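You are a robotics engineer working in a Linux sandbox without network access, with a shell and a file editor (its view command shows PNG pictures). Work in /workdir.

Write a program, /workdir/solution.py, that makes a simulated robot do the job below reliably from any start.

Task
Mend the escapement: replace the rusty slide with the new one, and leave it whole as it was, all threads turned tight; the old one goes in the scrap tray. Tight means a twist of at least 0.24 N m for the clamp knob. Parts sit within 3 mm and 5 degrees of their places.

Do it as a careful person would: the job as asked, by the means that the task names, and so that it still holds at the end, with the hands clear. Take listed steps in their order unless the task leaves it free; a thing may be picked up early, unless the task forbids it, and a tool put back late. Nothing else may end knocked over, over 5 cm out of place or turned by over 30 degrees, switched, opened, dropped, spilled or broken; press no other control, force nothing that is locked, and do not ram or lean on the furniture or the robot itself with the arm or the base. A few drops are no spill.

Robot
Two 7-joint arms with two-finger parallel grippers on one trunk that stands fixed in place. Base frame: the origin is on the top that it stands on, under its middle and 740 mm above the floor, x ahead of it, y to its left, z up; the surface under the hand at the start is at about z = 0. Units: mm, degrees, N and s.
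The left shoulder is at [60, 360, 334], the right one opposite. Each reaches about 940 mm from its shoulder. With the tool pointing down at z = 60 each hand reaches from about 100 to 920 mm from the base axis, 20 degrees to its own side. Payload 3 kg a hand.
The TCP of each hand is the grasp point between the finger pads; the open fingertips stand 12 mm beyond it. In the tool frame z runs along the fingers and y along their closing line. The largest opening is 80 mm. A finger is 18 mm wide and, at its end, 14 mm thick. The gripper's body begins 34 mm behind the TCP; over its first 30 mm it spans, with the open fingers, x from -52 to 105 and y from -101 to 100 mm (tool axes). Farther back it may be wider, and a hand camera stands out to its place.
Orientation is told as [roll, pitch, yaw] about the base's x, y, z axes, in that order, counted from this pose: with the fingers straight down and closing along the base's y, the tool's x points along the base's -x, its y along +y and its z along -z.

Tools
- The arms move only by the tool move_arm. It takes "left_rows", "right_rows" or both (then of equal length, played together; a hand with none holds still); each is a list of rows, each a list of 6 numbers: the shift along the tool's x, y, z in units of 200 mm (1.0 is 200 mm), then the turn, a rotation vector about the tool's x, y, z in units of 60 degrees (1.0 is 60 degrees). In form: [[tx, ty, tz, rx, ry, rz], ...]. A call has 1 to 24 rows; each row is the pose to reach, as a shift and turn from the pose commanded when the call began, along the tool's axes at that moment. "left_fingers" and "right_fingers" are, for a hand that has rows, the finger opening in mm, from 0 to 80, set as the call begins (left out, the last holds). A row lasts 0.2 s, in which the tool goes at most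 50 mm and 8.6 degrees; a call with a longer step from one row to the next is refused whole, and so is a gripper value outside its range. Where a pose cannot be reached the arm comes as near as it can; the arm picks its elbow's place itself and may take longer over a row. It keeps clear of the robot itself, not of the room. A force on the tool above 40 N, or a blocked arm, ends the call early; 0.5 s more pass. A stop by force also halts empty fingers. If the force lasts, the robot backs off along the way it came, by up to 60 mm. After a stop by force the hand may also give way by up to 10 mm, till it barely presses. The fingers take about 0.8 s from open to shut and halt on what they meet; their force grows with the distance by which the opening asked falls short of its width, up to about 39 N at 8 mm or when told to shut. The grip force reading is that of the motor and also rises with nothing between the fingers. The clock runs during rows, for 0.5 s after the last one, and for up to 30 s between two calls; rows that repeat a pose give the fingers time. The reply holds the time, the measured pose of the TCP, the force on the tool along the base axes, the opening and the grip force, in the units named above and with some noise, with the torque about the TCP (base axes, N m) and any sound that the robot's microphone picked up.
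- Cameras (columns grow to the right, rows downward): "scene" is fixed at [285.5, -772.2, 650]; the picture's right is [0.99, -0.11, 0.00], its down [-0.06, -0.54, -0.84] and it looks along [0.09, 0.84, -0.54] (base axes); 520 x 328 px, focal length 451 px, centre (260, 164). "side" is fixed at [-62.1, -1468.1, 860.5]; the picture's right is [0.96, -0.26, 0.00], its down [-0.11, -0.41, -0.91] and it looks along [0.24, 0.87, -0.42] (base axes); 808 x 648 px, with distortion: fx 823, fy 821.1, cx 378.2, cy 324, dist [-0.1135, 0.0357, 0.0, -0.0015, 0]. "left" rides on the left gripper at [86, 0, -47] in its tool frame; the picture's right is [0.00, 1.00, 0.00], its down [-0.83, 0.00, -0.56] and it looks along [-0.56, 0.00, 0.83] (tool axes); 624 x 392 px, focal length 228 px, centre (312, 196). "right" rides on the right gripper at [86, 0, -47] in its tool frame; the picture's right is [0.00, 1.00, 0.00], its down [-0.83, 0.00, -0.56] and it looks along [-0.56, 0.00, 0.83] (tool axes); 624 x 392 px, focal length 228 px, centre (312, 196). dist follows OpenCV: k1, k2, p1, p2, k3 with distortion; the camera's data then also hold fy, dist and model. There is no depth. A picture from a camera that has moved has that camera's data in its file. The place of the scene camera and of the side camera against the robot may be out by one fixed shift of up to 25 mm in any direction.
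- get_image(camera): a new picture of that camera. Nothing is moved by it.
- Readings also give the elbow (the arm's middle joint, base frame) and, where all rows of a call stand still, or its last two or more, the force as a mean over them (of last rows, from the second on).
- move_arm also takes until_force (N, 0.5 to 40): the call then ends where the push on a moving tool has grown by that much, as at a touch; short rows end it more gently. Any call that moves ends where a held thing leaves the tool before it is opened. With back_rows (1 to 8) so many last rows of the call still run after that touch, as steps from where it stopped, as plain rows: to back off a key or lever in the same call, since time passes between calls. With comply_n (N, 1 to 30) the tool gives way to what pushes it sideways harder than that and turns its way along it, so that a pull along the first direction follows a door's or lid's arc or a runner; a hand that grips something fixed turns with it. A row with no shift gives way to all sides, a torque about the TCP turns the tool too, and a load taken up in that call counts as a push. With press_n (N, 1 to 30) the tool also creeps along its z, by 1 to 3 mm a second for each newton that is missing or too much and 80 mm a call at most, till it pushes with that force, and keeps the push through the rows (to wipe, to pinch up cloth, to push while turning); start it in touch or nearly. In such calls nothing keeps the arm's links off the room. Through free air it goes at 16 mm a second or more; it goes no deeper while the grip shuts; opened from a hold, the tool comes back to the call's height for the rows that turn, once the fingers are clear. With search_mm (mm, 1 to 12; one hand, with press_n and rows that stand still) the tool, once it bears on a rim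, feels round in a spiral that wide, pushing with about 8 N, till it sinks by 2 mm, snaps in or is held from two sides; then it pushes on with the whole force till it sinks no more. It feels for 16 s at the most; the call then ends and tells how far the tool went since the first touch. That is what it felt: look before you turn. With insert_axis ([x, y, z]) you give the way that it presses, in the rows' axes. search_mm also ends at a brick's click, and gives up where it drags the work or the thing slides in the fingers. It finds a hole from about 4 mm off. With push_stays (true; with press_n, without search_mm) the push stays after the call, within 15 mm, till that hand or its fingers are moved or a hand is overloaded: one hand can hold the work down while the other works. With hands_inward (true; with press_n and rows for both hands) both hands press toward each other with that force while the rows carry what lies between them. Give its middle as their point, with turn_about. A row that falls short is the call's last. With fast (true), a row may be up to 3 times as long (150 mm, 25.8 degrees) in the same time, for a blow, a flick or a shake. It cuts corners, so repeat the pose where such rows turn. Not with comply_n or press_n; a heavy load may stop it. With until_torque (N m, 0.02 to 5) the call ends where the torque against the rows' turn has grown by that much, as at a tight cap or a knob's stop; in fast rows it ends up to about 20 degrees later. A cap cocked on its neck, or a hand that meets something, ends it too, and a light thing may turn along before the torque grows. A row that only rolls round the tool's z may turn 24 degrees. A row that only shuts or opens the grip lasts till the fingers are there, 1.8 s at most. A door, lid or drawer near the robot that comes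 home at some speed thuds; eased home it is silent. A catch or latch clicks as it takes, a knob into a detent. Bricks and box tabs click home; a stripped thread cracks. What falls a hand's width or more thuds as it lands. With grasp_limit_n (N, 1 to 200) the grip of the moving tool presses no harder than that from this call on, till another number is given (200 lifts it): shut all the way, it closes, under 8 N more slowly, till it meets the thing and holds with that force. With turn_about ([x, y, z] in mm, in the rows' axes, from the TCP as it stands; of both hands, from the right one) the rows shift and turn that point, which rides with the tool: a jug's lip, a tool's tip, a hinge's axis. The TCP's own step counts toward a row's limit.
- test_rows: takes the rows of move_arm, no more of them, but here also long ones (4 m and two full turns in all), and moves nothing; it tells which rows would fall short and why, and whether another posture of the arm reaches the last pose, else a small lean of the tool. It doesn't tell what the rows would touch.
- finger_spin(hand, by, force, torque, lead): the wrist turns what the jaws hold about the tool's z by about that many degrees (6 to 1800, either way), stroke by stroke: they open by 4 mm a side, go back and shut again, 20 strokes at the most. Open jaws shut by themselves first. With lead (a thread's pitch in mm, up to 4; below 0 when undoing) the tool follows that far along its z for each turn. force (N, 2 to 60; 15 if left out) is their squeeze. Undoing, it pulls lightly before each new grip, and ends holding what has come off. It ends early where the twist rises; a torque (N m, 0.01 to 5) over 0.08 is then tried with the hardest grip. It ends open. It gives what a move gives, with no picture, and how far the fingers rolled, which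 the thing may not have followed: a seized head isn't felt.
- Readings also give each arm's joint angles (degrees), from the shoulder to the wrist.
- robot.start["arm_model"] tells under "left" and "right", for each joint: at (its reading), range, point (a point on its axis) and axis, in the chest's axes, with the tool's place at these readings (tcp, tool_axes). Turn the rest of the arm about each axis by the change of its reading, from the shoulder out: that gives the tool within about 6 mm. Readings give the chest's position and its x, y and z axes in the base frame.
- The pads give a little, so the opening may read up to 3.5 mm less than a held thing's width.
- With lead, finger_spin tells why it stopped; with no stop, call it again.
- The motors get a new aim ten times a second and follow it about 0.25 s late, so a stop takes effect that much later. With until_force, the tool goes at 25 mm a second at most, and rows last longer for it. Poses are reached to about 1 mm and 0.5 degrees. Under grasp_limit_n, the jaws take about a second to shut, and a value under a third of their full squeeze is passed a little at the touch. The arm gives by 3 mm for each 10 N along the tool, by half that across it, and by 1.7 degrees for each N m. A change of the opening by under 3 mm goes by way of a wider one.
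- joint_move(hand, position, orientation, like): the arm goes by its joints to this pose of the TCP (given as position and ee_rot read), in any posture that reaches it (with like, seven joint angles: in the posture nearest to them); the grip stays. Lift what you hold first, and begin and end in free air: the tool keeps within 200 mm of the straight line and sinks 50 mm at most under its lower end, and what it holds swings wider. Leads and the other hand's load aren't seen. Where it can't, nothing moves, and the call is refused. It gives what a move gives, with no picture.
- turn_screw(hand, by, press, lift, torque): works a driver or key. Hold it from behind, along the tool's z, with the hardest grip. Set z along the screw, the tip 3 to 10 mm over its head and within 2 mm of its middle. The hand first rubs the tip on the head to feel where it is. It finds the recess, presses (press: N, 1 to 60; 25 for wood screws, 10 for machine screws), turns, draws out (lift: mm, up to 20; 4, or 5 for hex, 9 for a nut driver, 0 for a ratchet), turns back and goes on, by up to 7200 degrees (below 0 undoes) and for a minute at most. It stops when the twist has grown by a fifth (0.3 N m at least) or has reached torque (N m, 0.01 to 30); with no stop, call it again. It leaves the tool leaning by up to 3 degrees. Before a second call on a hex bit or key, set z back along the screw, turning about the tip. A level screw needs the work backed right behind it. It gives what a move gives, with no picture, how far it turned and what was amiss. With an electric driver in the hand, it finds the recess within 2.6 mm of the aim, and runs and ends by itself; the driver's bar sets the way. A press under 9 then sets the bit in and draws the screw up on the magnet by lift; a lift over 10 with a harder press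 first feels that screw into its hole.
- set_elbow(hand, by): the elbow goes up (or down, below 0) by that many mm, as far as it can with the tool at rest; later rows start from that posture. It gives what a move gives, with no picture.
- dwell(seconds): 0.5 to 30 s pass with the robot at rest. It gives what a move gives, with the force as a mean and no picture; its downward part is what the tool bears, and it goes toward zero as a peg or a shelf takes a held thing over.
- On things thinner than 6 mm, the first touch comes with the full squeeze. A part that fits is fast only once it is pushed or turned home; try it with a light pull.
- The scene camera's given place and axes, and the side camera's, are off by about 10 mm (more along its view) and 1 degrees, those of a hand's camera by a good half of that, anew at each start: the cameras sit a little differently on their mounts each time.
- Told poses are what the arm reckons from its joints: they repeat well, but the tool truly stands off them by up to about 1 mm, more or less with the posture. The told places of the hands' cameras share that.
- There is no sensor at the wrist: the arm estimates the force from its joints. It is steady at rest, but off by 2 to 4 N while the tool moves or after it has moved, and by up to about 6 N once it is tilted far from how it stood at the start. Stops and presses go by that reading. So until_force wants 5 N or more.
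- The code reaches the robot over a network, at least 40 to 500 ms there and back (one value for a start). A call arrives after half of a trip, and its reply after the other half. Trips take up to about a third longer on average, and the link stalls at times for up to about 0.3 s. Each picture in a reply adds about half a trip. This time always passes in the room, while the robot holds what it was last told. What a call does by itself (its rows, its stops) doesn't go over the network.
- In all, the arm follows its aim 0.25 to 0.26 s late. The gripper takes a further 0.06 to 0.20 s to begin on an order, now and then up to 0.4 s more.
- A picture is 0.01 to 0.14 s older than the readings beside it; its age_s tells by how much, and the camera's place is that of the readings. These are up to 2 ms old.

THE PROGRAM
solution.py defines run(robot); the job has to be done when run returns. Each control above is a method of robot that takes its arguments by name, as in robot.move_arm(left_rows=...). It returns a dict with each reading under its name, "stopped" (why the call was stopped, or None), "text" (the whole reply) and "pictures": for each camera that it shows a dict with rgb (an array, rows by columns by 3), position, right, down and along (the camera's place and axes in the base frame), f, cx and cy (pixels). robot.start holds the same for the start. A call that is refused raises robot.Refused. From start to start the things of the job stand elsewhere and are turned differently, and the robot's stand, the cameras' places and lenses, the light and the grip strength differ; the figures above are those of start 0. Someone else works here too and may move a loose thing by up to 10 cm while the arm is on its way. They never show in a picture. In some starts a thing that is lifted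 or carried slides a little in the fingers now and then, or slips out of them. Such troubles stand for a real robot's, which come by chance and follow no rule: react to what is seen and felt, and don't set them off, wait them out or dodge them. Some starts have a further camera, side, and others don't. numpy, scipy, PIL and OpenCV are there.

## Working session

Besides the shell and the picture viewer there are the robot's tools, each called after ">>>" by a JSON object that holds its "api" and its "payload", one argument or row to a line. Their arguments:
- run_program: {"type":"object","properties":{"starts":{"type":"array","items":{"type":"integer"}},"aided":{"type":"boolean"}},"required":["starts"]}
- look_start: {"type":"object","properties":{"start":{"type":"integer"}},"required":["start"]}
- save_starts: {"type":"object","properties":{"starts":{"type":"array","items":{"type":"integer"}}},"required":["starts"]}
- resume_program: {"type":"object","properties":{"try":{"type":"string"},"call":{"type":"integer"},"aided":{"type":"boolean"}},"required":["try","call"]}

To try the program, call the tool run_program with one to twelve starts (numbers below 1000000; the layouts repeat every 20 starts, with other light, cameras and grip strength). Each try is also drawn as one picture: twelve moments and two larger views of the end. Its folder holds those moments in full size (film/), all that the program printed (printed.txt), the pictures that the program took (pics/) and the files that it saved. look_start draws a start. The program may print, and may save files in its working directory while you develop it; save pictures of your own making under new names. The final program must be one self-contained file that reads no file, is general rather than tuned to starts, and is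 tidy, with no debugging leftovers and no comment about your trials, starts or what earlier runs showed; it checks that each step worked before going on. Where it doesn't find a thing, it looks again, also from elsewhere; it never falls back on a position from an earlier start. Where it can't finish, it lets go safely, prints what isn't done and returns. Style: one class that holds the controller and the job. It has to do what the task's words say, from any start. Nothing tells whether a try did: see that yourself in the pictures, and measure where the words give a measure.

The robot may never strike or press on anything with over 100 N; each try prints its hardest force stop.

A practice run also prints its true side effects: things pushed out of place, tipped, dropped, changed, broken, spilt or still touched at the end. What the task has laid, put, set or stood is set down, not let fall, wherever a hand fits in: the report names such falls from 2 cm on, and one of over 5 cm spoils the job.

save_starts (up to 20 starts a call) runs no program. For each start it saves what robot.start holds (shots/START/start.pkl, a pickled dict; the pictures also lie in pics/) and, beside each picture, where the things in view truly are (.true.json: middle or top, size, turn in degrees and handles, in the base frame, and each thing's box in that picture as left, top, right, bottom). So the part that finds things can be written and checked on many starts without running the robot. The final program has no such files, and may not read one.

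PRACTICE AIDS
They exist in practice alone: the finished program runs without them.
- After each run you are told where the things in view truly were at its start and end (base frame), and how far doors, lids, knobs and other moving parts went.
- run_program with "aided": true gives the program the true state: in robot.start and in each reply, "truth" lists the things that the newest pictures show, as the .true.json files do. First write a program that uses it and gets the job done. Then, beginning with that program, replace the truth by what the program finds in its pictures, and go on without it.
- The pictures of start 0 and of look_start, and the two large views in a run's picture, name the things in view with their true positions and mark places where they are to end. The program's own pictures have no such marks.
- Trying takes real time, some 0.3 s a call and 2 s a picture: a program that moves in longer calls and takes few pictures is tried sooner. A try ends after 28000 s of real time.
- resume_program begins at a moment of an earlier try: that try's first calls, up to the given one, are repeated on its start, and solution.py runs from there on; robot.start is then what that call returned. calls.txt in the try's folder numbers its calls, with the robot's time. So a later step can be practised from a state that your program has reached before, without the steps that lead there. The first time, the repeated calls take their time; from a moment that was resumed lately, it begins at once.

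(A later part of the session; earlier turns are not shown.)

```bash
cd /workdir && wc -l dev/*.py && sed -n 1,330p dev/job.py
```

```text
     7 dev/R.py
     9 dev/V.py
    65 dev/base.py
    26 dev/c1.py
    21 dev/col.py
    19 dev/e1.py
    16 dev/e10.py
    20 dev/e2.py
    14 dev/e3.py
    35 dev/e4.py
    35 dev/e5.py
    32 dev/e6.py
    26 dev/e7.py
    30 dev/e8.py
    15 dev/e9.py
   967 dev/job.py
   893 dev/job_v1.py
    17 dev/kin.py
    18 dev/mont.py
    44 dev/off.py
    29 dev/t1.py
    35 dev/t2.py
    39 dev/t3.py
    35 dev/t4.py
    22 dev/t5.py
     7 dev/t6.py
    11 dev/t7.py
    17 dev/t8.py
    64 dev/vis.py
    78 dev/wrap.py
  2646 total
"""Mend the escapement: exchange its rusty slide for the new one.

Lengths are in mm, angles in degrees, and poses are 4 x 4 matrices in the base frame.
A part's frame lies in the middle of its underside, with x along its length. The seat
frame lies on the table under the escapement's stud, with x away from the cylinder.
"""

from dataclasses import dataclass
from types import SimpleNamespace

import cv2
import numpy as np
from numpy.linalg import inv, norm
from scipy import ndimage
from scipy.optimize import least_squares
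from scipy.spatial.transform import Rotation


def frame(x=0.0, y=0.0, z=0.0, yaw=0.0):
    """A level pose."""
    c, s = np.cos(np.radians(yaw)), np.sin(np.radians(yaw))
    return np.array([[c, -s, 0, x], [s, c, 0, y], [0, 0, 1, z], [0, 0, 0, 1.0]])


def motion(step):
    """The pose given by a shift and a rotation vector."""
    pose = np.eye(4)
    pose[:3, :3] = cv2.Rodrigues(np.radians(np.array(step[3:], float)))[0]
    pose[:3, 3] = step[:3]
    return pose


def step_between(start, end):
    """The shift and rotation vector from one pose to another, in the axes of the first."""
    change = inv(start) @ end
    return np.r_[change[:3, 3], Rotation.from_matrix(change[:3, :3]).as_rotvec(degrees=True)]


def raised(pose, height):
    return frame(z=height) @ pose


def placed(pose, points):
    return np.asarray(points, float) @ pose[:3, :3].T + pose[:3, 3]


def heading(pose):
    return np.degrees(np.arctan2(-pose[0, 1], pose[1, 1]))


def wrapped(angle):
    return (angle + 180) % 360 - 180


def prism(outline, *levels):
    """The corners of a convex solid: an outline repeated at each (height, scale)."""
    return np.array([(x * scale, y * scale, z) for z, scale in levels for x, y in outline])


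def rectangle(length, width):
    return [(x * length / 2, y * width / 2) for x in (-1, 1) for y in (-1, 1)]


def ring(angles, radii):
    return np.c_[np.cos(np.radians(angles)) * radii, np.sin(np.radians(angles)) * radii]


def roof(x0, x1, y0, y1, z):
    """Points that cover the top of a block."""
    return np.array([(x, y, z) for x in np.linspace(x0, x1, int((x1 - x0) / 8) + 2)
                     for y in np.linspace(y0, y1, int((y1 - y0) / 8) + 2)])


@dataclass(frozen=True, eq=False)
class Part:
    name: str
    size: tuple         # length, width, height
    solids: dict        # for each of its colours, the convex pieces that have it
    seat: float = 0.0   # height of its underside in the escapement
    grip: float = 0.0   # height of the TCP over its underside


LOBES = np.r_[-30:31:10, 150:211:10]
BAR = [prism(rectangle(76, 24), (0, 1), (20, 1))]
KNOB = Part('clamp knob', (36, 36, 30), {
    'red': [prism(ring(LOBES + turn, 17.5 + 1.5 * np.cos(np.radians(6 * LOBES))),
                  (17.5, 1), (26.6, 1), (30, 0.82)) for turn in (30, 90, 150)],
    'brass': [prism(ring(np.r_[0:360:20], 9), (0, 1), (17.5, 1))]}, seat=72.5, grip=19)
COVER = Part('cover plate', (116, 42, 10),
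             {'blue': [prism(rectangle(116, 42), (0, 1), (10, 1))]}, seat=63, grip=13)
OLD_SLIDE = Part('rusty slide', (76, 24, 20), {'rust': BAR}, seat=42, grip=20.5)
NEW_SLIDE = Part('new slide', (76, 24, 20), {'brass': BAR}, seat=42, grip=20.5)
TRAY = Part('scrap tray', (150, 110, 30),
            {'yellow': [prism(rectangle(150, 100) + rectangle(140, 110), (0, 0.95), (30, 1))]})

TRAY_FLOOR = 4.0
CYLINDER_CAPS = np.array([[-74.6, 0.0, 63.0], [-112.6, 0.0, 63.0]])
STUD_TOP = 86.0
THREAD_START = 80.0
THREAD_PITCH = 1.25
TIGHT = 0.45            # N m; well above the 0.24 that is asked for
ESCAPEMENT = np.vstack([roof(-155, 87, -62, 62, 14), roof(-60, 60, -28, 28, 76),
                        roof(-5, 5, -5, 5, STUD_TOP), roof(-140, -60, -18, 18, 66),
                        roof(15, 37, 28, 58, 46), roof(32, 48, -57, -28, 30)])
LEAFLET_SIZE = (200.0, 440.0, 270.0)

HANDS = ('left', 'right')
DOWN = np.diag([-1.0, 1.0, -1.0, 1.0])
HOME = {'left': frame(350, 500, 480) @ DOWN, 'right': frame(430, -520, 380) @ DOWN}
FITTING_TURN = {'left': 0, 'right': 180}    # the hand's yaw on a part that it fits
OVERVIEW = motion([0, 0, 380, 0, 20, 0]) @ DOWN
MARGIN = 10.0
CARRY_HEIGHT = 70.0
LOOK_HEIGHT = 85.0
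STROKE = (-120.0, 60.0)     # the hand's yaw on the escapement at both ends of a stroke on the knob

# How far a fit may move a pose along and about the part's axes; 0 holds it.
LYING = (50, 50, 0, 0, 0, 50)
HELD = (10, 1.5, 10, 1, 10, 1)
WELL_SEEN = 0.6


class EscapementRepair:
    """Takes the escapement apart, swaps the slides and puts it together again.

    A step that goes wrong raises RuntimeError and is tried again from a new look.
    """

    def __init__(self, robot):
        self.robot = robot
        self.state = dict(robot.start)
        self.aim = {hand: self.tcp(hand) for hand in HANDS}
        self.mount = {}
        self.camera_error = {hand: np.eye(4) for hand in HANDS}
        self.model = robot.start['arm_model']
        self.shoulder = {hand: np.array(self.model[hand]['point'][0][:2]) for hand in HANDS}
        self.seat = {}
        self.places = {}
        self.leaflet = np.empty((0, 3))
        self.fitted = {KNOB, COVER, OLD_SLIDE}
        self.held = None

    # ---------------------------------------------------------------- moving

    def tcp(self, hand):
        pose = frame(*self.state[hand + '_position'])
        pose[:3, :3] = Rotation.from_euler('xyz', self.state[hand + '_ee_rot'], degrees=True).as_matrix()
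        return pose @ DOWN

    def rows(self, hand, poses):
        """The rows that lead through these poses, with turns of over 180 degrees kept whole."""
        rows = [np.zeros(6)]
        for pose in poses:
            step = step_between(self.aim[hand], pose)
            if step[3:] @ rows[-1][3:] < 0 and norm(step[3:] - rows[-1][3:]) > 180:
                step[3:] *= 1 - 360 / norm(step[3:])
            rows.append(step)
        return [(step / (200, 200, 200, 60, 60, 60)).tolist() for step in rows[1:]]

    def play(self, hand, poses, fingers=None, **options):
        """Runs the hand through closely spaced poses; tells why it stopped early, if it did."""
        if fingers is not None:
            options[hand + '_fingers'] = float(fingers)
        for first in range(0, len(poses), 24):
            batch = poses[first:first + 24]
            self.state.update(self.robot.move_arm(**{hand + '_rows': self.rows(hand, batch)}, **options))
            error = step_between(batch[-1], self.tcp(hand))
            if self.state['stopped'] or norm(error[:3]) > 9 or norm(error[3:]) > 5:
                self.aim[hand] = self.tcp(hand)
                return self.state['stopped'] or 'out of reach'
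            self.aim[hand] = batch[-1]
        return None

    def move(self, hand, *goals, stride=45.0, swing=8.0, **options):
        """Goes straight from goal to goal; tells why it stopped early, if it did."""
        poses, here = [], self.aim[hand]
        for goal in goals:
            step = step_between(here, goal)
            count = int(max(norm(step[:3]) / stride, norm(step[3:]) / swing)) + 1
            poses += [here @ motion(step * (i + 1) / count) for i in range(count)]
            here = goal
        return self.play(hand, poses, **options)

    def go(self, hand, *goals, **options):
        """A move through free air, which has to arrive. The next one makes up for a share of its error."""
        stopped = self.move(hand, *goals, goals[-1], **options)
        if stopped:
            raise RuntimeError(f'the {hand} hand did not arrive ({stopped})')
        self.aim[hand] = goals[-1] @ motion(0.4 * step_between(goals[-1], self.tcp(hand)))

    def feel(self, hand, goal, force=8.0):
        """Creeps toward the goal; tells whether something was touched on the way."""
        return bool(self.move(hand, goal, stride=3.5, until_force=force))

    def set_fingers(self, hand, opening, force=200.0):
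        self.play(hand, [self.aim[hand]], fingers=opening, grasp_limit_n=force)

    # ---------------------------------------------------------------- planning

    def polar(self, hand, pose):
        """Distance and bearing from the hand's shoulder."""
        x, y = pose[:2, 3] - self.shoulder[hand]
        return np.hypot(x, y), np.degrees(np.arctan2(y, x))

    def wrist_turn(self, hand, goal):
        """The change of yaw to the goal that suits the last joint, and the room left to that joint."""
        low, high = self.model[hand]['range'][-1]
        sense = np.sign(self.model[hand]['axis'][-1][2])
        sweep = self.polar(hand, goal)[1] - self.polar(hand, self.aim[hand])[1]
        middle = sweep + sense * ((low + high) / 2 - self.state[hand + '_joint angles'][-1])
        off_middle = wrapped(heading(goal) - heading(self.aim[hand]) - middle)
        return middle + off_middle, (high - low) / 2 - abs(off_middle)

    def obstacles(self, without=None, robot=False):
        """Points on top of all that stands on the table."""
        points, poses = [self.leaflet], dict(self.places)
        if self.seat:
            points.append(placed(self.seat['right'], ESCAPEMENT))
            poses.update({part: raised(self.seat['right'], part.seat) for part in self.fitted})
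        for part, pose in poses.items():
            if part is not without:
                length, width, height = part.size
                points.append(placed(pose, roof(-length / 2, length / 2, -width / 2, width / 2, height)))
        if robot:
            column = np.c_[ring(np.r_[0:360:10], 70), np.full(36, 400)]
            points += [column + (x, y, 0) for x, y in (*self.shoulder.values(), (0, 0))]
        return np.vstack(points)

    def clearance(self, hand, pose, obstacles, opening=80.0, loaded=False):
        """The gap between the obstacles and the hand, with all that is above it."""
        near = obstacles[norm(obstacles[:, :2] - pose[:2, 3], axis=1) < 240]
        if not len(near):
            return 100.0
        x, y, z = placed(inv(pose), near).T
        boxes = [(-10, 10, opening / 2 + 15, 12), (-15, 15, opening / 2 + 45, -14),
                 (-52, 40, 101, -34), (0, 105, 45, -32)] + [(-60, 60, 22, 25)] * loaded
        gaps = [np.maximum([np.maximum(x0 - x, x - x1), abs(y) - half, z - z1], 0) for x0, x1, half, z1 in boxes]
        wrist = pose[:2, 3] - 60 * ring([self.polar(hand, pose)[1]], 1)[0]
        gaps.append(np.maximum([norm(near[:, :2] - wrist, axis=1) - 85, 0 * z, z + 140], 0))
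        return norm(gaps, axis=1).min()

    def route(self, hand, goal):
        """Way points to the goal that keep off the shoulder and over the obstacles; a part is carried low."""
        here = self.aim[hand]
        turn = self.wrist_turn(hand, goal)[0]
        tilt = step_between(frame(yaw=turn) @ here, goal) * (0, 0, 0, 1, 1, 1)
        least = min(self.polar(hand, here)[0], self.polar(hand, goal)[0], 380)
        count = min(int(max(norm((goal - here)[:2, 3]) / 40, abs(turn) / 15)) + 1, 20)
        way = []
        for share in np.linspace(0, 1, count + 1):
            reach = (here + share * (goal - here))[:2, 3] - self.shoulder[hand]
            pose = frame(yaw=share * turn) @ here @ motion(share * tilt)
            pose[:3, 3] = (*(self.shoulder[hand] + reach * max(least / norm(reach), 1)), 0)
            way.append(pose)
        loaded = bool(self.held) and self.held.hand == hand
        obstacles = self.obstacles()
        climb = 2 * np.linspace(0, norm((goal - here)[:2, 3]), len(way))
        heights = np.minimum(here[2, 3] + climb, goal[2, 3] + climb[::-1])
        heights = np.clip(heights, CARRY_HEIGHT, CARRY_HEIGHT if loaded else max(here[2, 3], goal[2, 3], 100))
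        for index, pose in enumerate(way):
            while heights[index] < 330 and self.clearance(hand, raised(pose, heights[index]), obstacles,
                                                          loaded=loaded) < MARGIN:
                heights[index] += 5
        heights[[0, -1]] = np.maximum(heights[[0, -1]], (here[2, 3], goal[2, 3]))
        way = [raised(pose, height) for pose, height in zip(way, ndimage.maximum_filter1d(heights, 3))]
        return [way[0], *way, way[-1], goal]

    def reaches(self, hand, goal):
        """Whether the arm can come to the goal from above."""
        way = self.route(hand, raised(goal, LOOK_HEIGHT))[1:-2] + [goal]
        return 'fall short' not in self.robot.test_rows(**{hand + '_rows': self.rows(hand, way)})['text']

    def comfort(self, hand, goal, obstacles, opening, loaded=False):
        """How well the hand can stand at the goal; below zero it can't."""
        radius = self.polar(hand, goal)[0]
        return min(self.clearance(hand, goal, obstacles, opening, loaded) - MARGIN,
                   self.wrist_turn(hand, goal)[1] - 5, radius - 295, (790 - radius) / 2, 30)

    def travel(self, hand, goal, **options):
        self.go(hand, *self.route(hand, goal), stride=35.0 if self.held else 48.0, **options)

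    def make_room_for(self, hand):
        other = HANDS[hand == 'left']
        if norm((self.aim[other] - HOME[other])[:3, 3]) > 20:
            self.travel(other, HOME[other])

    # ---------------------------------------------------------------- seeing

    @staticmethod
    def told_pose(picture):
        pose = frame(*picture['position'])
        pose[:3, :3] = Rotation.from_matrix(np.c_[picture['right'], picture['down'], picture['along']]).as_matrix()
        return pose

    def look(self, hand):
        """A new picture from the hand's camera, with a mask and a strength for each colour."""
        picture = self.robot.get_image(camera=hand)['pictures'][hand]
        r, g, b = cv2.split(cv2.GaussianBlur(np.asarray(picture['rgb'], np.float32), (0, 0), 0.7) + 6)
        glare = np.maximum(np.minimum(r, g) - max(200, np.percentile(g, 80) + 25), 0)
        r, b = r / np.median(r / g), b / np.median(b / g)
        u, v = np.log(r / g), np.log(b / g)
        colours = {
            'blue': ((v - u > 0.45) & (v > 0.18), b - r),
            'red': ((u > 0.3) & (v > -0.3 * u - 0.02), r - g),
            'rust': ((u > 0.22) & (u < 0.8) & (v < -0.4 * u) & (u + 0.7 * v > 0), r - 1.3 * g + 0.3 * b),
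            'brass': (((v < -0.33) & (u > 0.02) & (u + 0.7 * v < 0)) | (glare > 10),
                      np.maximum((r + g) / 2 - b, 0) + 2 * glare),
            'yellow': ((v < -1.0) & (u < 0.5), g - b)}
        return SimpleNamespace(hand=hand, told=self.told_pose(picture), focal=picture['f'], grey=g,
                               centre=np.array([picture['cx'], picture['cy']]) - 0.5, colours=colours, blobs={})

    def camera(self, view):
        return view.told @ self.camera_error[view.hand]

    def project(self, view, points):
        camera = self.camera(view)
        local = (points - camera[:3, 3]) @ camera[:3, :3]
        return local[:, :2] / np.maximum(local[:, 2:], 5) * view.focal + view.centre

    def back_project(self, view, pixels, height):
        camera = self.camera(view)
        rays = np.c_[(pixels - view.centre) / view.focal, np.ones(len(pixels))] @ camera[:3, :3].T
        return camera[:3, 3] + rays * ((height - camera[2, 3]) / np.minimum(rays[:, 2], -0.05))[:, None]

    def sample(self, view, image, points):
        return ndimage.map_coordinates(image, self.project(view, points).T[::-1], order=1, mode='nearest')

    @staticmethod
    def blobs(view, colour):
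        """The outer edge of each patch of a colour, to a fraction of a pixel."""
```

```bash
cd /workdir && sed -n 330,680p dev/job.py
```

```text
        """The outer edge of each patch of a colour, to a fraction of a pixel."""
        if colour not in view.blobs:
            mask, strength = view.colours[colour]
            mask = cv2.morphologyEx(mask.astype(np.uint8), cv2.MORPH_CLOSE, np.ones((3, 3), np.uint8))
            across = np.linspace(-2.5, 2.5, 11)
            view.blobs[colour] = []
            for contour in cv2.findContours(mask, cv2.RETR_EXTERNAL, cv2.CHAIN_APPROX_NONE)[0]:
                if cv2.contourArea(contour) < 25:
                    continue
                edge = ndimage.gaussian_filter1d(contour[:, 0].astype(float), 1.5, axis=0, mode='wrap')
                normal = (np.roll(edge, -1, 0) - np.roll(edge, 1, 0))[:, ::-1] * (-1, 1)
                normal /= norm(normal, axis=1, keepdims=True) + 1e-6
                for _ in range(2):
                    line = edge[:, None] + across[:, None] * normal[:, None]
                    level = ndimage.map_coordinates(strength, [line[..., 1], line[..., 0]], order=1, mode='nearest')
                    fall = level[:, :1] - level[:, -1:]
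                    inside = np.clip((level - level[:, -1:]) / np.maximum(fall, 1), 0, 1)
                    edge = edge + normal * np.clip((inside.sum(1, keepdims=True) - 5.5) / 2, -1.2, 1.2)
                clear = (fall[:, 0] > 4) & (edge > 2).all(1) & (edge < np.subtract(mask.shape[::-1], 3)).all(1)
                if clear.sum() > 10:
                    view.blobs[colour].append(edge[clear])
        return view.blobs[colour]

    def off_outline(self, view, pieces, pose, pixels):
        """How far pixels lie outside the silhouette of a solid; below zero, inside it."""
        distances = []
        for piece in pieces:
            corners = self.project(view, placed(pose, piece))
            corners = corners[cv2.convexHull(corners.astype(np.float32), returnPoints=False)[:, 0]]
            normals = (np.roll(corners, -1, 0) - corners)[:, ::-1] * (1, -1)
            normals /= norm(normals, axis=1, keepdims=True) + 1e-9
            distances.append((pixels @ normals.T - (corners * normals).sum(1)).max(1))
        return np.min(distances, axis=0)

    def support(self, part, view, pose, grain=0.7):
        """The share of the part's outline that the picture bears out."""
        colour, pieces = next(iter(part.solids.items()))
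        edges = np.vstack([np.empty((0, 2)), *self.blobs(view, colour)])
        hull = cv2.convexHull(self.project(view, placed(pose, np.vstack(pieces))).astype(np.float32))[:, 0]
        length = abs(np.roll(hull, 1, 0) - hull).max(1).sum()
        return (abs(self.off_outline(view, pieces, pose, edges)) < max(1.3, grain)).sum() / length

    def fit(self, part, views, guess, freedom, reach=25.0, grain=0.7, calibrate=False):
        """Moves a pose until the part's outline meets the coloured edges within reach (pixels).

        Returns the pose and its support. With calibrate, the camera's place on the hand is fitted too.
        """
        marks = []
        for view in views:
            for colour, pieces in part.solids.items():
                edges = np.vstack([np.empty((0, 2)), *self.blobs(view, colour)])
                marks.append((view, pieces, edges[abs(self.off_outline(view, pieces, guess, edges)) < reach]))
        spread = np.r_[freedom, (8, 8, 8, 0.6, 0.6, 0.6) if calibrate else np.zeros(6)]
        free = spread > 0

        def adopt(values):
            change = np.zeros(12)
            change[free] = values * spread[free]
            if calibrate:
                self.camera_error[views[0].hand] = motion(change[6:])
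            return guess @ motion(change[:6])

        def misfit(values, scale):
            pose = adopt(values)
            gaps = np.concatenate([self.off_outline(view, pieces, pose, edges) for view, pieces, edges in marks])
            return np.r_[0.5 * gaps / np.hypot(1, gaps / scale), values]

        values = np.zeros(free.sum())
        for scale in np.geomspace(reach / 2, grain, 4):
            values = least_squares(misfit, values, args=(scale,), xtol=1e-4, ftol=1e-4, max_nfev=25).x
        pose = adopt(values)
        return pose, np.mean([self.support(part, view, pose, grain) for view in views])

    def spot(self, part, views, height=0.0, freedom=LYING):
        """Searches whole pictures for a part that lies at this height; its pose, or None."""
        view, (length, width, tall) = views[0], part.size
        eye = self.camera(view)[:3, 3]
        best, best_support = None, WELL_SEEN
        for edge in self.blobs(view, next(iter(part.solids))):
            ground = self.back_project(view, edge, height + 0.6 * tall)
            (x, y), sides, yaw = cv2.minAreaRect(ground[:, :2].astype(np.float32))
            if not (0.7 * length < max(sides) < 1.5 * length + tall and 0.6 * width < min(sides) < width + 3 * tall):
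                continue
            sight = ground.mean(0) - eye
            on_leaflet = (norm(np.cross(self.leaflet - eye, sight / norm(sight)), axis=1) < 6).any()
            if on_leaflet or not (60 < x < 680 and abs(y) < 560):
                continue
            yaw += 90 * (sides[0] < sides[1])
            for turn in (0, 20, 40) if part is KNOB else (0,):
                pose, support = self.fit(part, views, frame(x, y, height, yaw + turn), freedom, 15, grain=2.5)
                pose = self.oriented(part, view, pose) if support > best_support else None
                if pose is not None:
                    best, best_support = pose, support
        return best

    def markings(self, part, view, pose, play=4):
        """How well a slide's slot, hole and notch show on its top; for it as posed, and turned round."""
        x, y = np.mgrid[-34:35:2, -10:11:2]
        cut = ((abs(x) < 12) & (abs(y) < 5)) | (np.hypot(x + 28, y) < 4) | ((abs(x - 26) < 3) & (y > 7))
        patterns = np.array([cut.ravel(), cut[::-1, ::-1].ravel()]) - cut.mean()
        top = np.c_[x.ravel(), y.ravel(), np.full(x.size, 20)]
        strength, scores = view.colours[next(iter(part.solids))][1], []
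        for dx, dy, yaw in play * np.mgrid[-1:1:5j, -1:1:5j, -1:1:3j].reshape(3, -1).T:
            level = self.sample(view, strength, placed(pose @ frame(dx, dy, 0, yaw), top)).reshape(x.shape)
            faint = (level / np.maximum(level.max(1, keepdims=True), 1)).ravel()
            scores.append(-patterns @ faint / (norm(patterns[0]) * norm(faint - faint.mean()) + 1e-6))
        return np.max(scores, axis=0)

    def oriented(self, part, view, pose):
        """Of the poses that share an outline, the one that the part has; None if it has none of them."""
        if part is NEW_SLIDE:
            scores = self.markings(part, view, pose)
            return pose @ frame(yaw=180 * scores.argmax()) if scores.max() > 0.45 else None
        period = 60 if part is KNOB else 180
        turn = wrapped(heading(self.places.get(part, pose)) - heading(pose))
        return pose @ frame(yaw=period * round(turn / period))

    def textured_points(self, views):
        """Points in space, from three pictures taken side by side."""
        def window(image):
            return cv2.blur(image, (7, 7))

        details = [cv2.Sobel(np.log(view.grey), cv2.CV_32F, 1, 0, scale=1 / 8) for view in views]
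        energy = window(details[0] ** 2) + 1e-4
        corners = views[0].centre + np.array(rectangle(200, 120))
        eye = self.camera(views[0])[2, 3]
        heights = eye - 1 / np.linspace(1 / (eye + 15), 1 / (eye - 230), 100)
        matches = np.ones((len(heights), *energy.shape), np.float32)
        for match, height in zip(matches, heights):
            plane = self.back_project(views[0], corners, height)
            for view, detail in zip(views[1:], details[1:]):
                warp = cv2.getPerspectiveTransform(np.float32(self.project(view, plane)), np.float32(corners))
                other = cv2.warpPerspective(detail, warp, energy.shape[::-1])
                np.minimum(match, 2 * window(details[0] * other) / (energy + window(other ** 2)), out=match)
        level, best = matches.argmax(0), matches.max(0)
        rival = np.zeros_like(best)
        for index, match in enumerate(matches):
            rival = np.maximum(rival, match * (abs(level - index) > 4))
        sure = (best > 0.6) & (rival < best - 0.2)
        return self.back_project(views[0], np.argwhere(sure)[:, ::-1], heights[level[sure]])

    def map_leaflet(self, views):
        """Finds the leaflet as the largest steep plane and notes the room that it takes."""
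        points = self.textured_points(views)
        points = points[(points[:, 2] > 35) & (abs(placed(inv(self.seat['right']), points)[:, 1]) > 70)]
        if len(points) < 200:
            return
        design, face = np.c_[points[:, :2], np.ones(len(points))], np.zeros(len(points), bool)
        for trio in np.random.default_rng(0).integers(len(points), size=(300, 3)):
            plane = np.linalg.lstsq(design[trio], points[trio, 2], rcond=None)[0]
            on_plane = abs(design @ plane - points[:, 2]) < 4 * np.hypot(1, norm(plane[:2]))
            if 0.8 < norm(plane[:2]) < 8 and on_plane.sum() > face.sum():
                face = on_plane
        if face.sum() < 200:
            return
        plane = np.linalg.lstsq(design[face], points[face, 2], rcond=None)[0]
        slope = norm(plane[:2])
        foot = frame(yaw=np.degrees(np.arctan2(plane[1], plane[0]))) @ frame(-plane[2] / slope)
        depth, width, height = LEAFLET_SIZE
        near_end = np.percentile(placed(inv(foot), points[face])[:, 1], 0.5) - 8
        tent = roof(-4, depth, near_end, near_end + width, 0)
        tent[:, 2] = np.minimum((tent[:, 0] + 8) * slope, height)
        self.leaflet = placed(foot, tent)

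    def overview(self, hand, x, y):
        self.make_room_for(hand)
        self.travel(hand, frame(x, y) @ OVERVIEW, fingers=None if self.held else 80)
        return self.look(hand)

    def search(self, part):
        """Looks over the table, from one place after another, for a part that lies on it."""
        stands = [('left', 320, -60), ('left', 420, -200), ('left', 380, 60),
                  ('right', 320, -200), ('right', 500, -350), ('right', 300, 150)]
        stands.sort(key=lambda stand: norm((self.aim[stand[0]] - HOME[stand[0]])[:3, 3]) < 20)
        for stand in stands:
            view = self.overview(*stand)
            pose = self.spot(part, [view])
            if pose is not None:
                self.places[part] = pose
                return
        raise RuntimeError(f'the {part.name} was not found')

    def still_there(self, hand, part):
        """Looks at a part afresh and notes its place; tells whether that is near the last one."""
        view, last = self.look(hand), self.places[part]
        pose, support = self.fit(part, [view], last, LYING)
        pose = self.oriented(part, view, pose) if support > WELL_SEEN else None
        if pose is None:
            pose = self.spot(part, [view])
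        if pose is None:
            self.search(part)
            return False
        self.places[part] = pose
        change = step_between(last, self.places[part])
        return norm(change[:3]) < 8 and norm(change[3:]) < (31 if part is KNOB else 8)

    def calibrate(self, hand, seat):
        """Finds the camera's true place on the hand, and the seat, from views all round the cover."""
        self.make_room_for(hand)
        side = 1 if hand == 'left' else -1
        views, mounts = [], []
        for height, turn in ((190, 90), (125, 90), (125, -85), (125, 0)):
            self.travel(hand, seat @ frame(z=height, yaw=FITTING_TURN[hand] + side * turn) @ DOWN, fingers=80)
            views.append(self.look(hand))
            mounts.append(inv(self.tcp(hand)) @ views[-1].told)
        self.mount[hand] = np.mean(mounts, axis=0)
        cover, support = self.fit(COVER, views, raised(seat, COVER.seat), LYING, reach=50, calibrate=True)
        if support < WELL_SEEN:
            raise RuntimeError(f'the {hand} camera could not be calibrated on the cover')
        self.seat[hand] = raised(cover, -COVER.seat)
        return views

    def find_seat(self, views):
        """The seat frame, roughly: from the knob, the cover under it and the caps on the cylinder."""
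        freedom = (50, 50, 20, 0, 0, 50)
        knob = self.spot(KNOB, views, KNOB.seat, freedom)
        if knob is None:
            return None
        guess = frame(*knob[:2, 3], knob[2, 3] - KNOB.seat + COVER.seat)
        cover, support = max((self.fit(COVER, views, guess @ frame(yaw=yaw), freedom, reach=15)
                              for yaw in range(0, 180, 30)), key=lambda fit: fit[1])
        if support < WELL_SEEN:
            return None
        caps = np.vstack([CYLINDER_CAPS + (x, y, -COVER.seat) for x, y in ring(np.r_[0:360:60], 2)])
        cover = max((cover, cover @ frame(yaw=180)), key=lambda end: sum(
            self.sample(view, view.colours['blue'][1], placed(end, caps)).sum() for view in views))
        return frame(*cover[:2, 3], 0, heading(cover))

    def survey(self):
        """Finds the escapement, the leaflet, the tray and the new slide."""
        for x in (320, 260, 400):
            views = [self.overview('right', x, y) for y in (-160, -70, 20)]
            views.insert(0, views.pop(1))
            seat = self.find_seat(views)
            if seat is not None:
                break
        else:
            raise RuntimeError('the escapement was not found')
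        self.calibrate('right', seat)
        self.map_leaflet(views)
        for part in (TRAY, NEW_SLIDE):
            for view in views:
                pose = self.spot(part, [view])
                if pose is not None:
                    self.places[part] = pose
                    break
            else:
                self.search(part)
        self.calibrate('left', self.seat['right'])

    # ---------------------------------------------------------------- handling

    @staticmethod
    def grip(part, turn=0.0):
        """The hand's pose in the frame of a part that it holds."""
        return frame(z=part.grip, yaw=turn) @ DOWN

    @staticmethod
    def opening(part, turn=0.0):
        """An opening that passes the part with room to spare."""
        angle = np.radians(turn if part is not KNOB else 0)
        return min(part.size[1] * abs(np.cos(angle)) + part.size[0] * abs(np.sin(angle)) + 22, 80)

    def close_on(self, hand, part, turn=0.0, force=200.0):
        self.set_fingers(hand, 0, force)
        square = 90 * round(turn / 90) if part is not KNOB else 0
        width = part.size[0 if square % 180 else 1]
        self.held = SimpleNamespace(hand=hand, part=part, width=width, turn=square,
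                                    pose=inv(self.grip(part, square)), opening=self.opening(part, square))
        self.feel_hold()

    def feel_hold(self):
        held = self.held
        if not -5 < self.state[held.hand + '_opening'] - held.width < 2.5:
            self.let_go()
            raise RuntimeError(f'the {held.part.name} is not between the fingers')

    def see_hold(self):
        """Measures how the part sits in the fingers."""
        self.feel_hold()
        held = self.held
        view = self.look(held.hand)
        tool = view.told @ inv(self.mount[held.hand])
        freedom = np.array(HELD, float)
        if held.turn % 180:
            freedom = freedom[[1, 0, 2, 4, 3, 5]]
        if held.part is KNOB:
            freedom[5] = 20
        best, best_support = None, WELL_SEEN
        for shift, pitch in ((0, 0), (10, 0), (-10, 0), (0, 15), (0, -15)):
            guess = tool @ motion([shift, 0, 0, 0, pitch, 0]) @ held.pose
            pose, support = self.fit(held.part, [view], guess, freedom)
            if support > best_support:
                best, best_support = pose, support
            if best_support > 0.8:
                break
        if best is None:
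            raise RuntimeError(f'the {held.part.name} is not seen in the fingers')
        held.pose = inv(tool) @ best

    def let_go(self):
        held, self.held = self.held, None
        self.set_fingers(held.hand, held.opening)

    def rise(self, hand, height):
        self.go(hand, raised(self.aim[hand], max(height - self.aim[hand][2, 3], 0)), stride=20.0)

    def choose_grip(self, part, wanted):
        """A hand and a turn that can take the part: one of the wanted ones if possible."""
        obstacles = self.obstacles(part, robot=True)
        turns = (0, 180, 90, 270, 25, -25, 155, 205) if part.size[0] < 80 else (0, 180, 15, -15, 165, 195)
        spare = [(hand, turn) for turn in turns for hand in HANDS]
        for options in (wanted, spare[:4], spare[4:8], spare[8:]):
            goals = {(hand, turn): self.places[part] @ self.grip(part, turn) for hand, turn in options}
            ease = {(hand, turn): self.comfort(hand, goal, obstacles, self.opening(part, turn))
                    for (hand, turn), goal in goals.items()}
            for hand, turn in sorted((option for option in options if ease[option] >= 0), key=lambda o: -ease[o]):
                self.make_room_for(hand)
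                if self.reaches(hand, goals[hand, turn]):
                    return hand, turn
        raise RuntimeError(f'no hand can get at the {part.name}')

    def pick_up(self, part, wanted):
        """Takes a loose part, looking at it twice on the way down; returns the hand and turn used."""
        if part not in self.places:
            self.search(part)
        for _ in range(5):
            hand, turn = self.choose_grip(part, wanted)
            grip = self.grip(part, turn)
            just_above = part.size[2] + 20 - part.grip
            self.travel(hand, raised(self.places[part] @ grip, LOOK_HEIGHT), fingers=self.opening(part, turn))
            if not self.still_there(hand, part):
                continue
            self.go(hand, raised(self.places[part] @ grip, just_above), stride=25.0)
            if not self.still_there(hand, part):
                continue
            self.go(hand, raised(self.places[part] @ grip, just_above - 3))
            if self.feel(hand, self.places[part] @ grip, force=10):
                self.rise(hand, self.aim[hand][2, 3] + 40)
                continue
            self.close_on(hand, part, turn)
            del self.places[part]
            self.rise(hand, self.aim[hand][2, 3] + 20)
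            self.feel_hold()
            return hand, turn
        raise RuntimeError(f'the {part.name} could not be taken up')

    def put_down(self, place):
        """Sets the held part down by touch and notes where it lies."""
        hand, part = self.held.hand, self.held.part
        self.see_hold()
```

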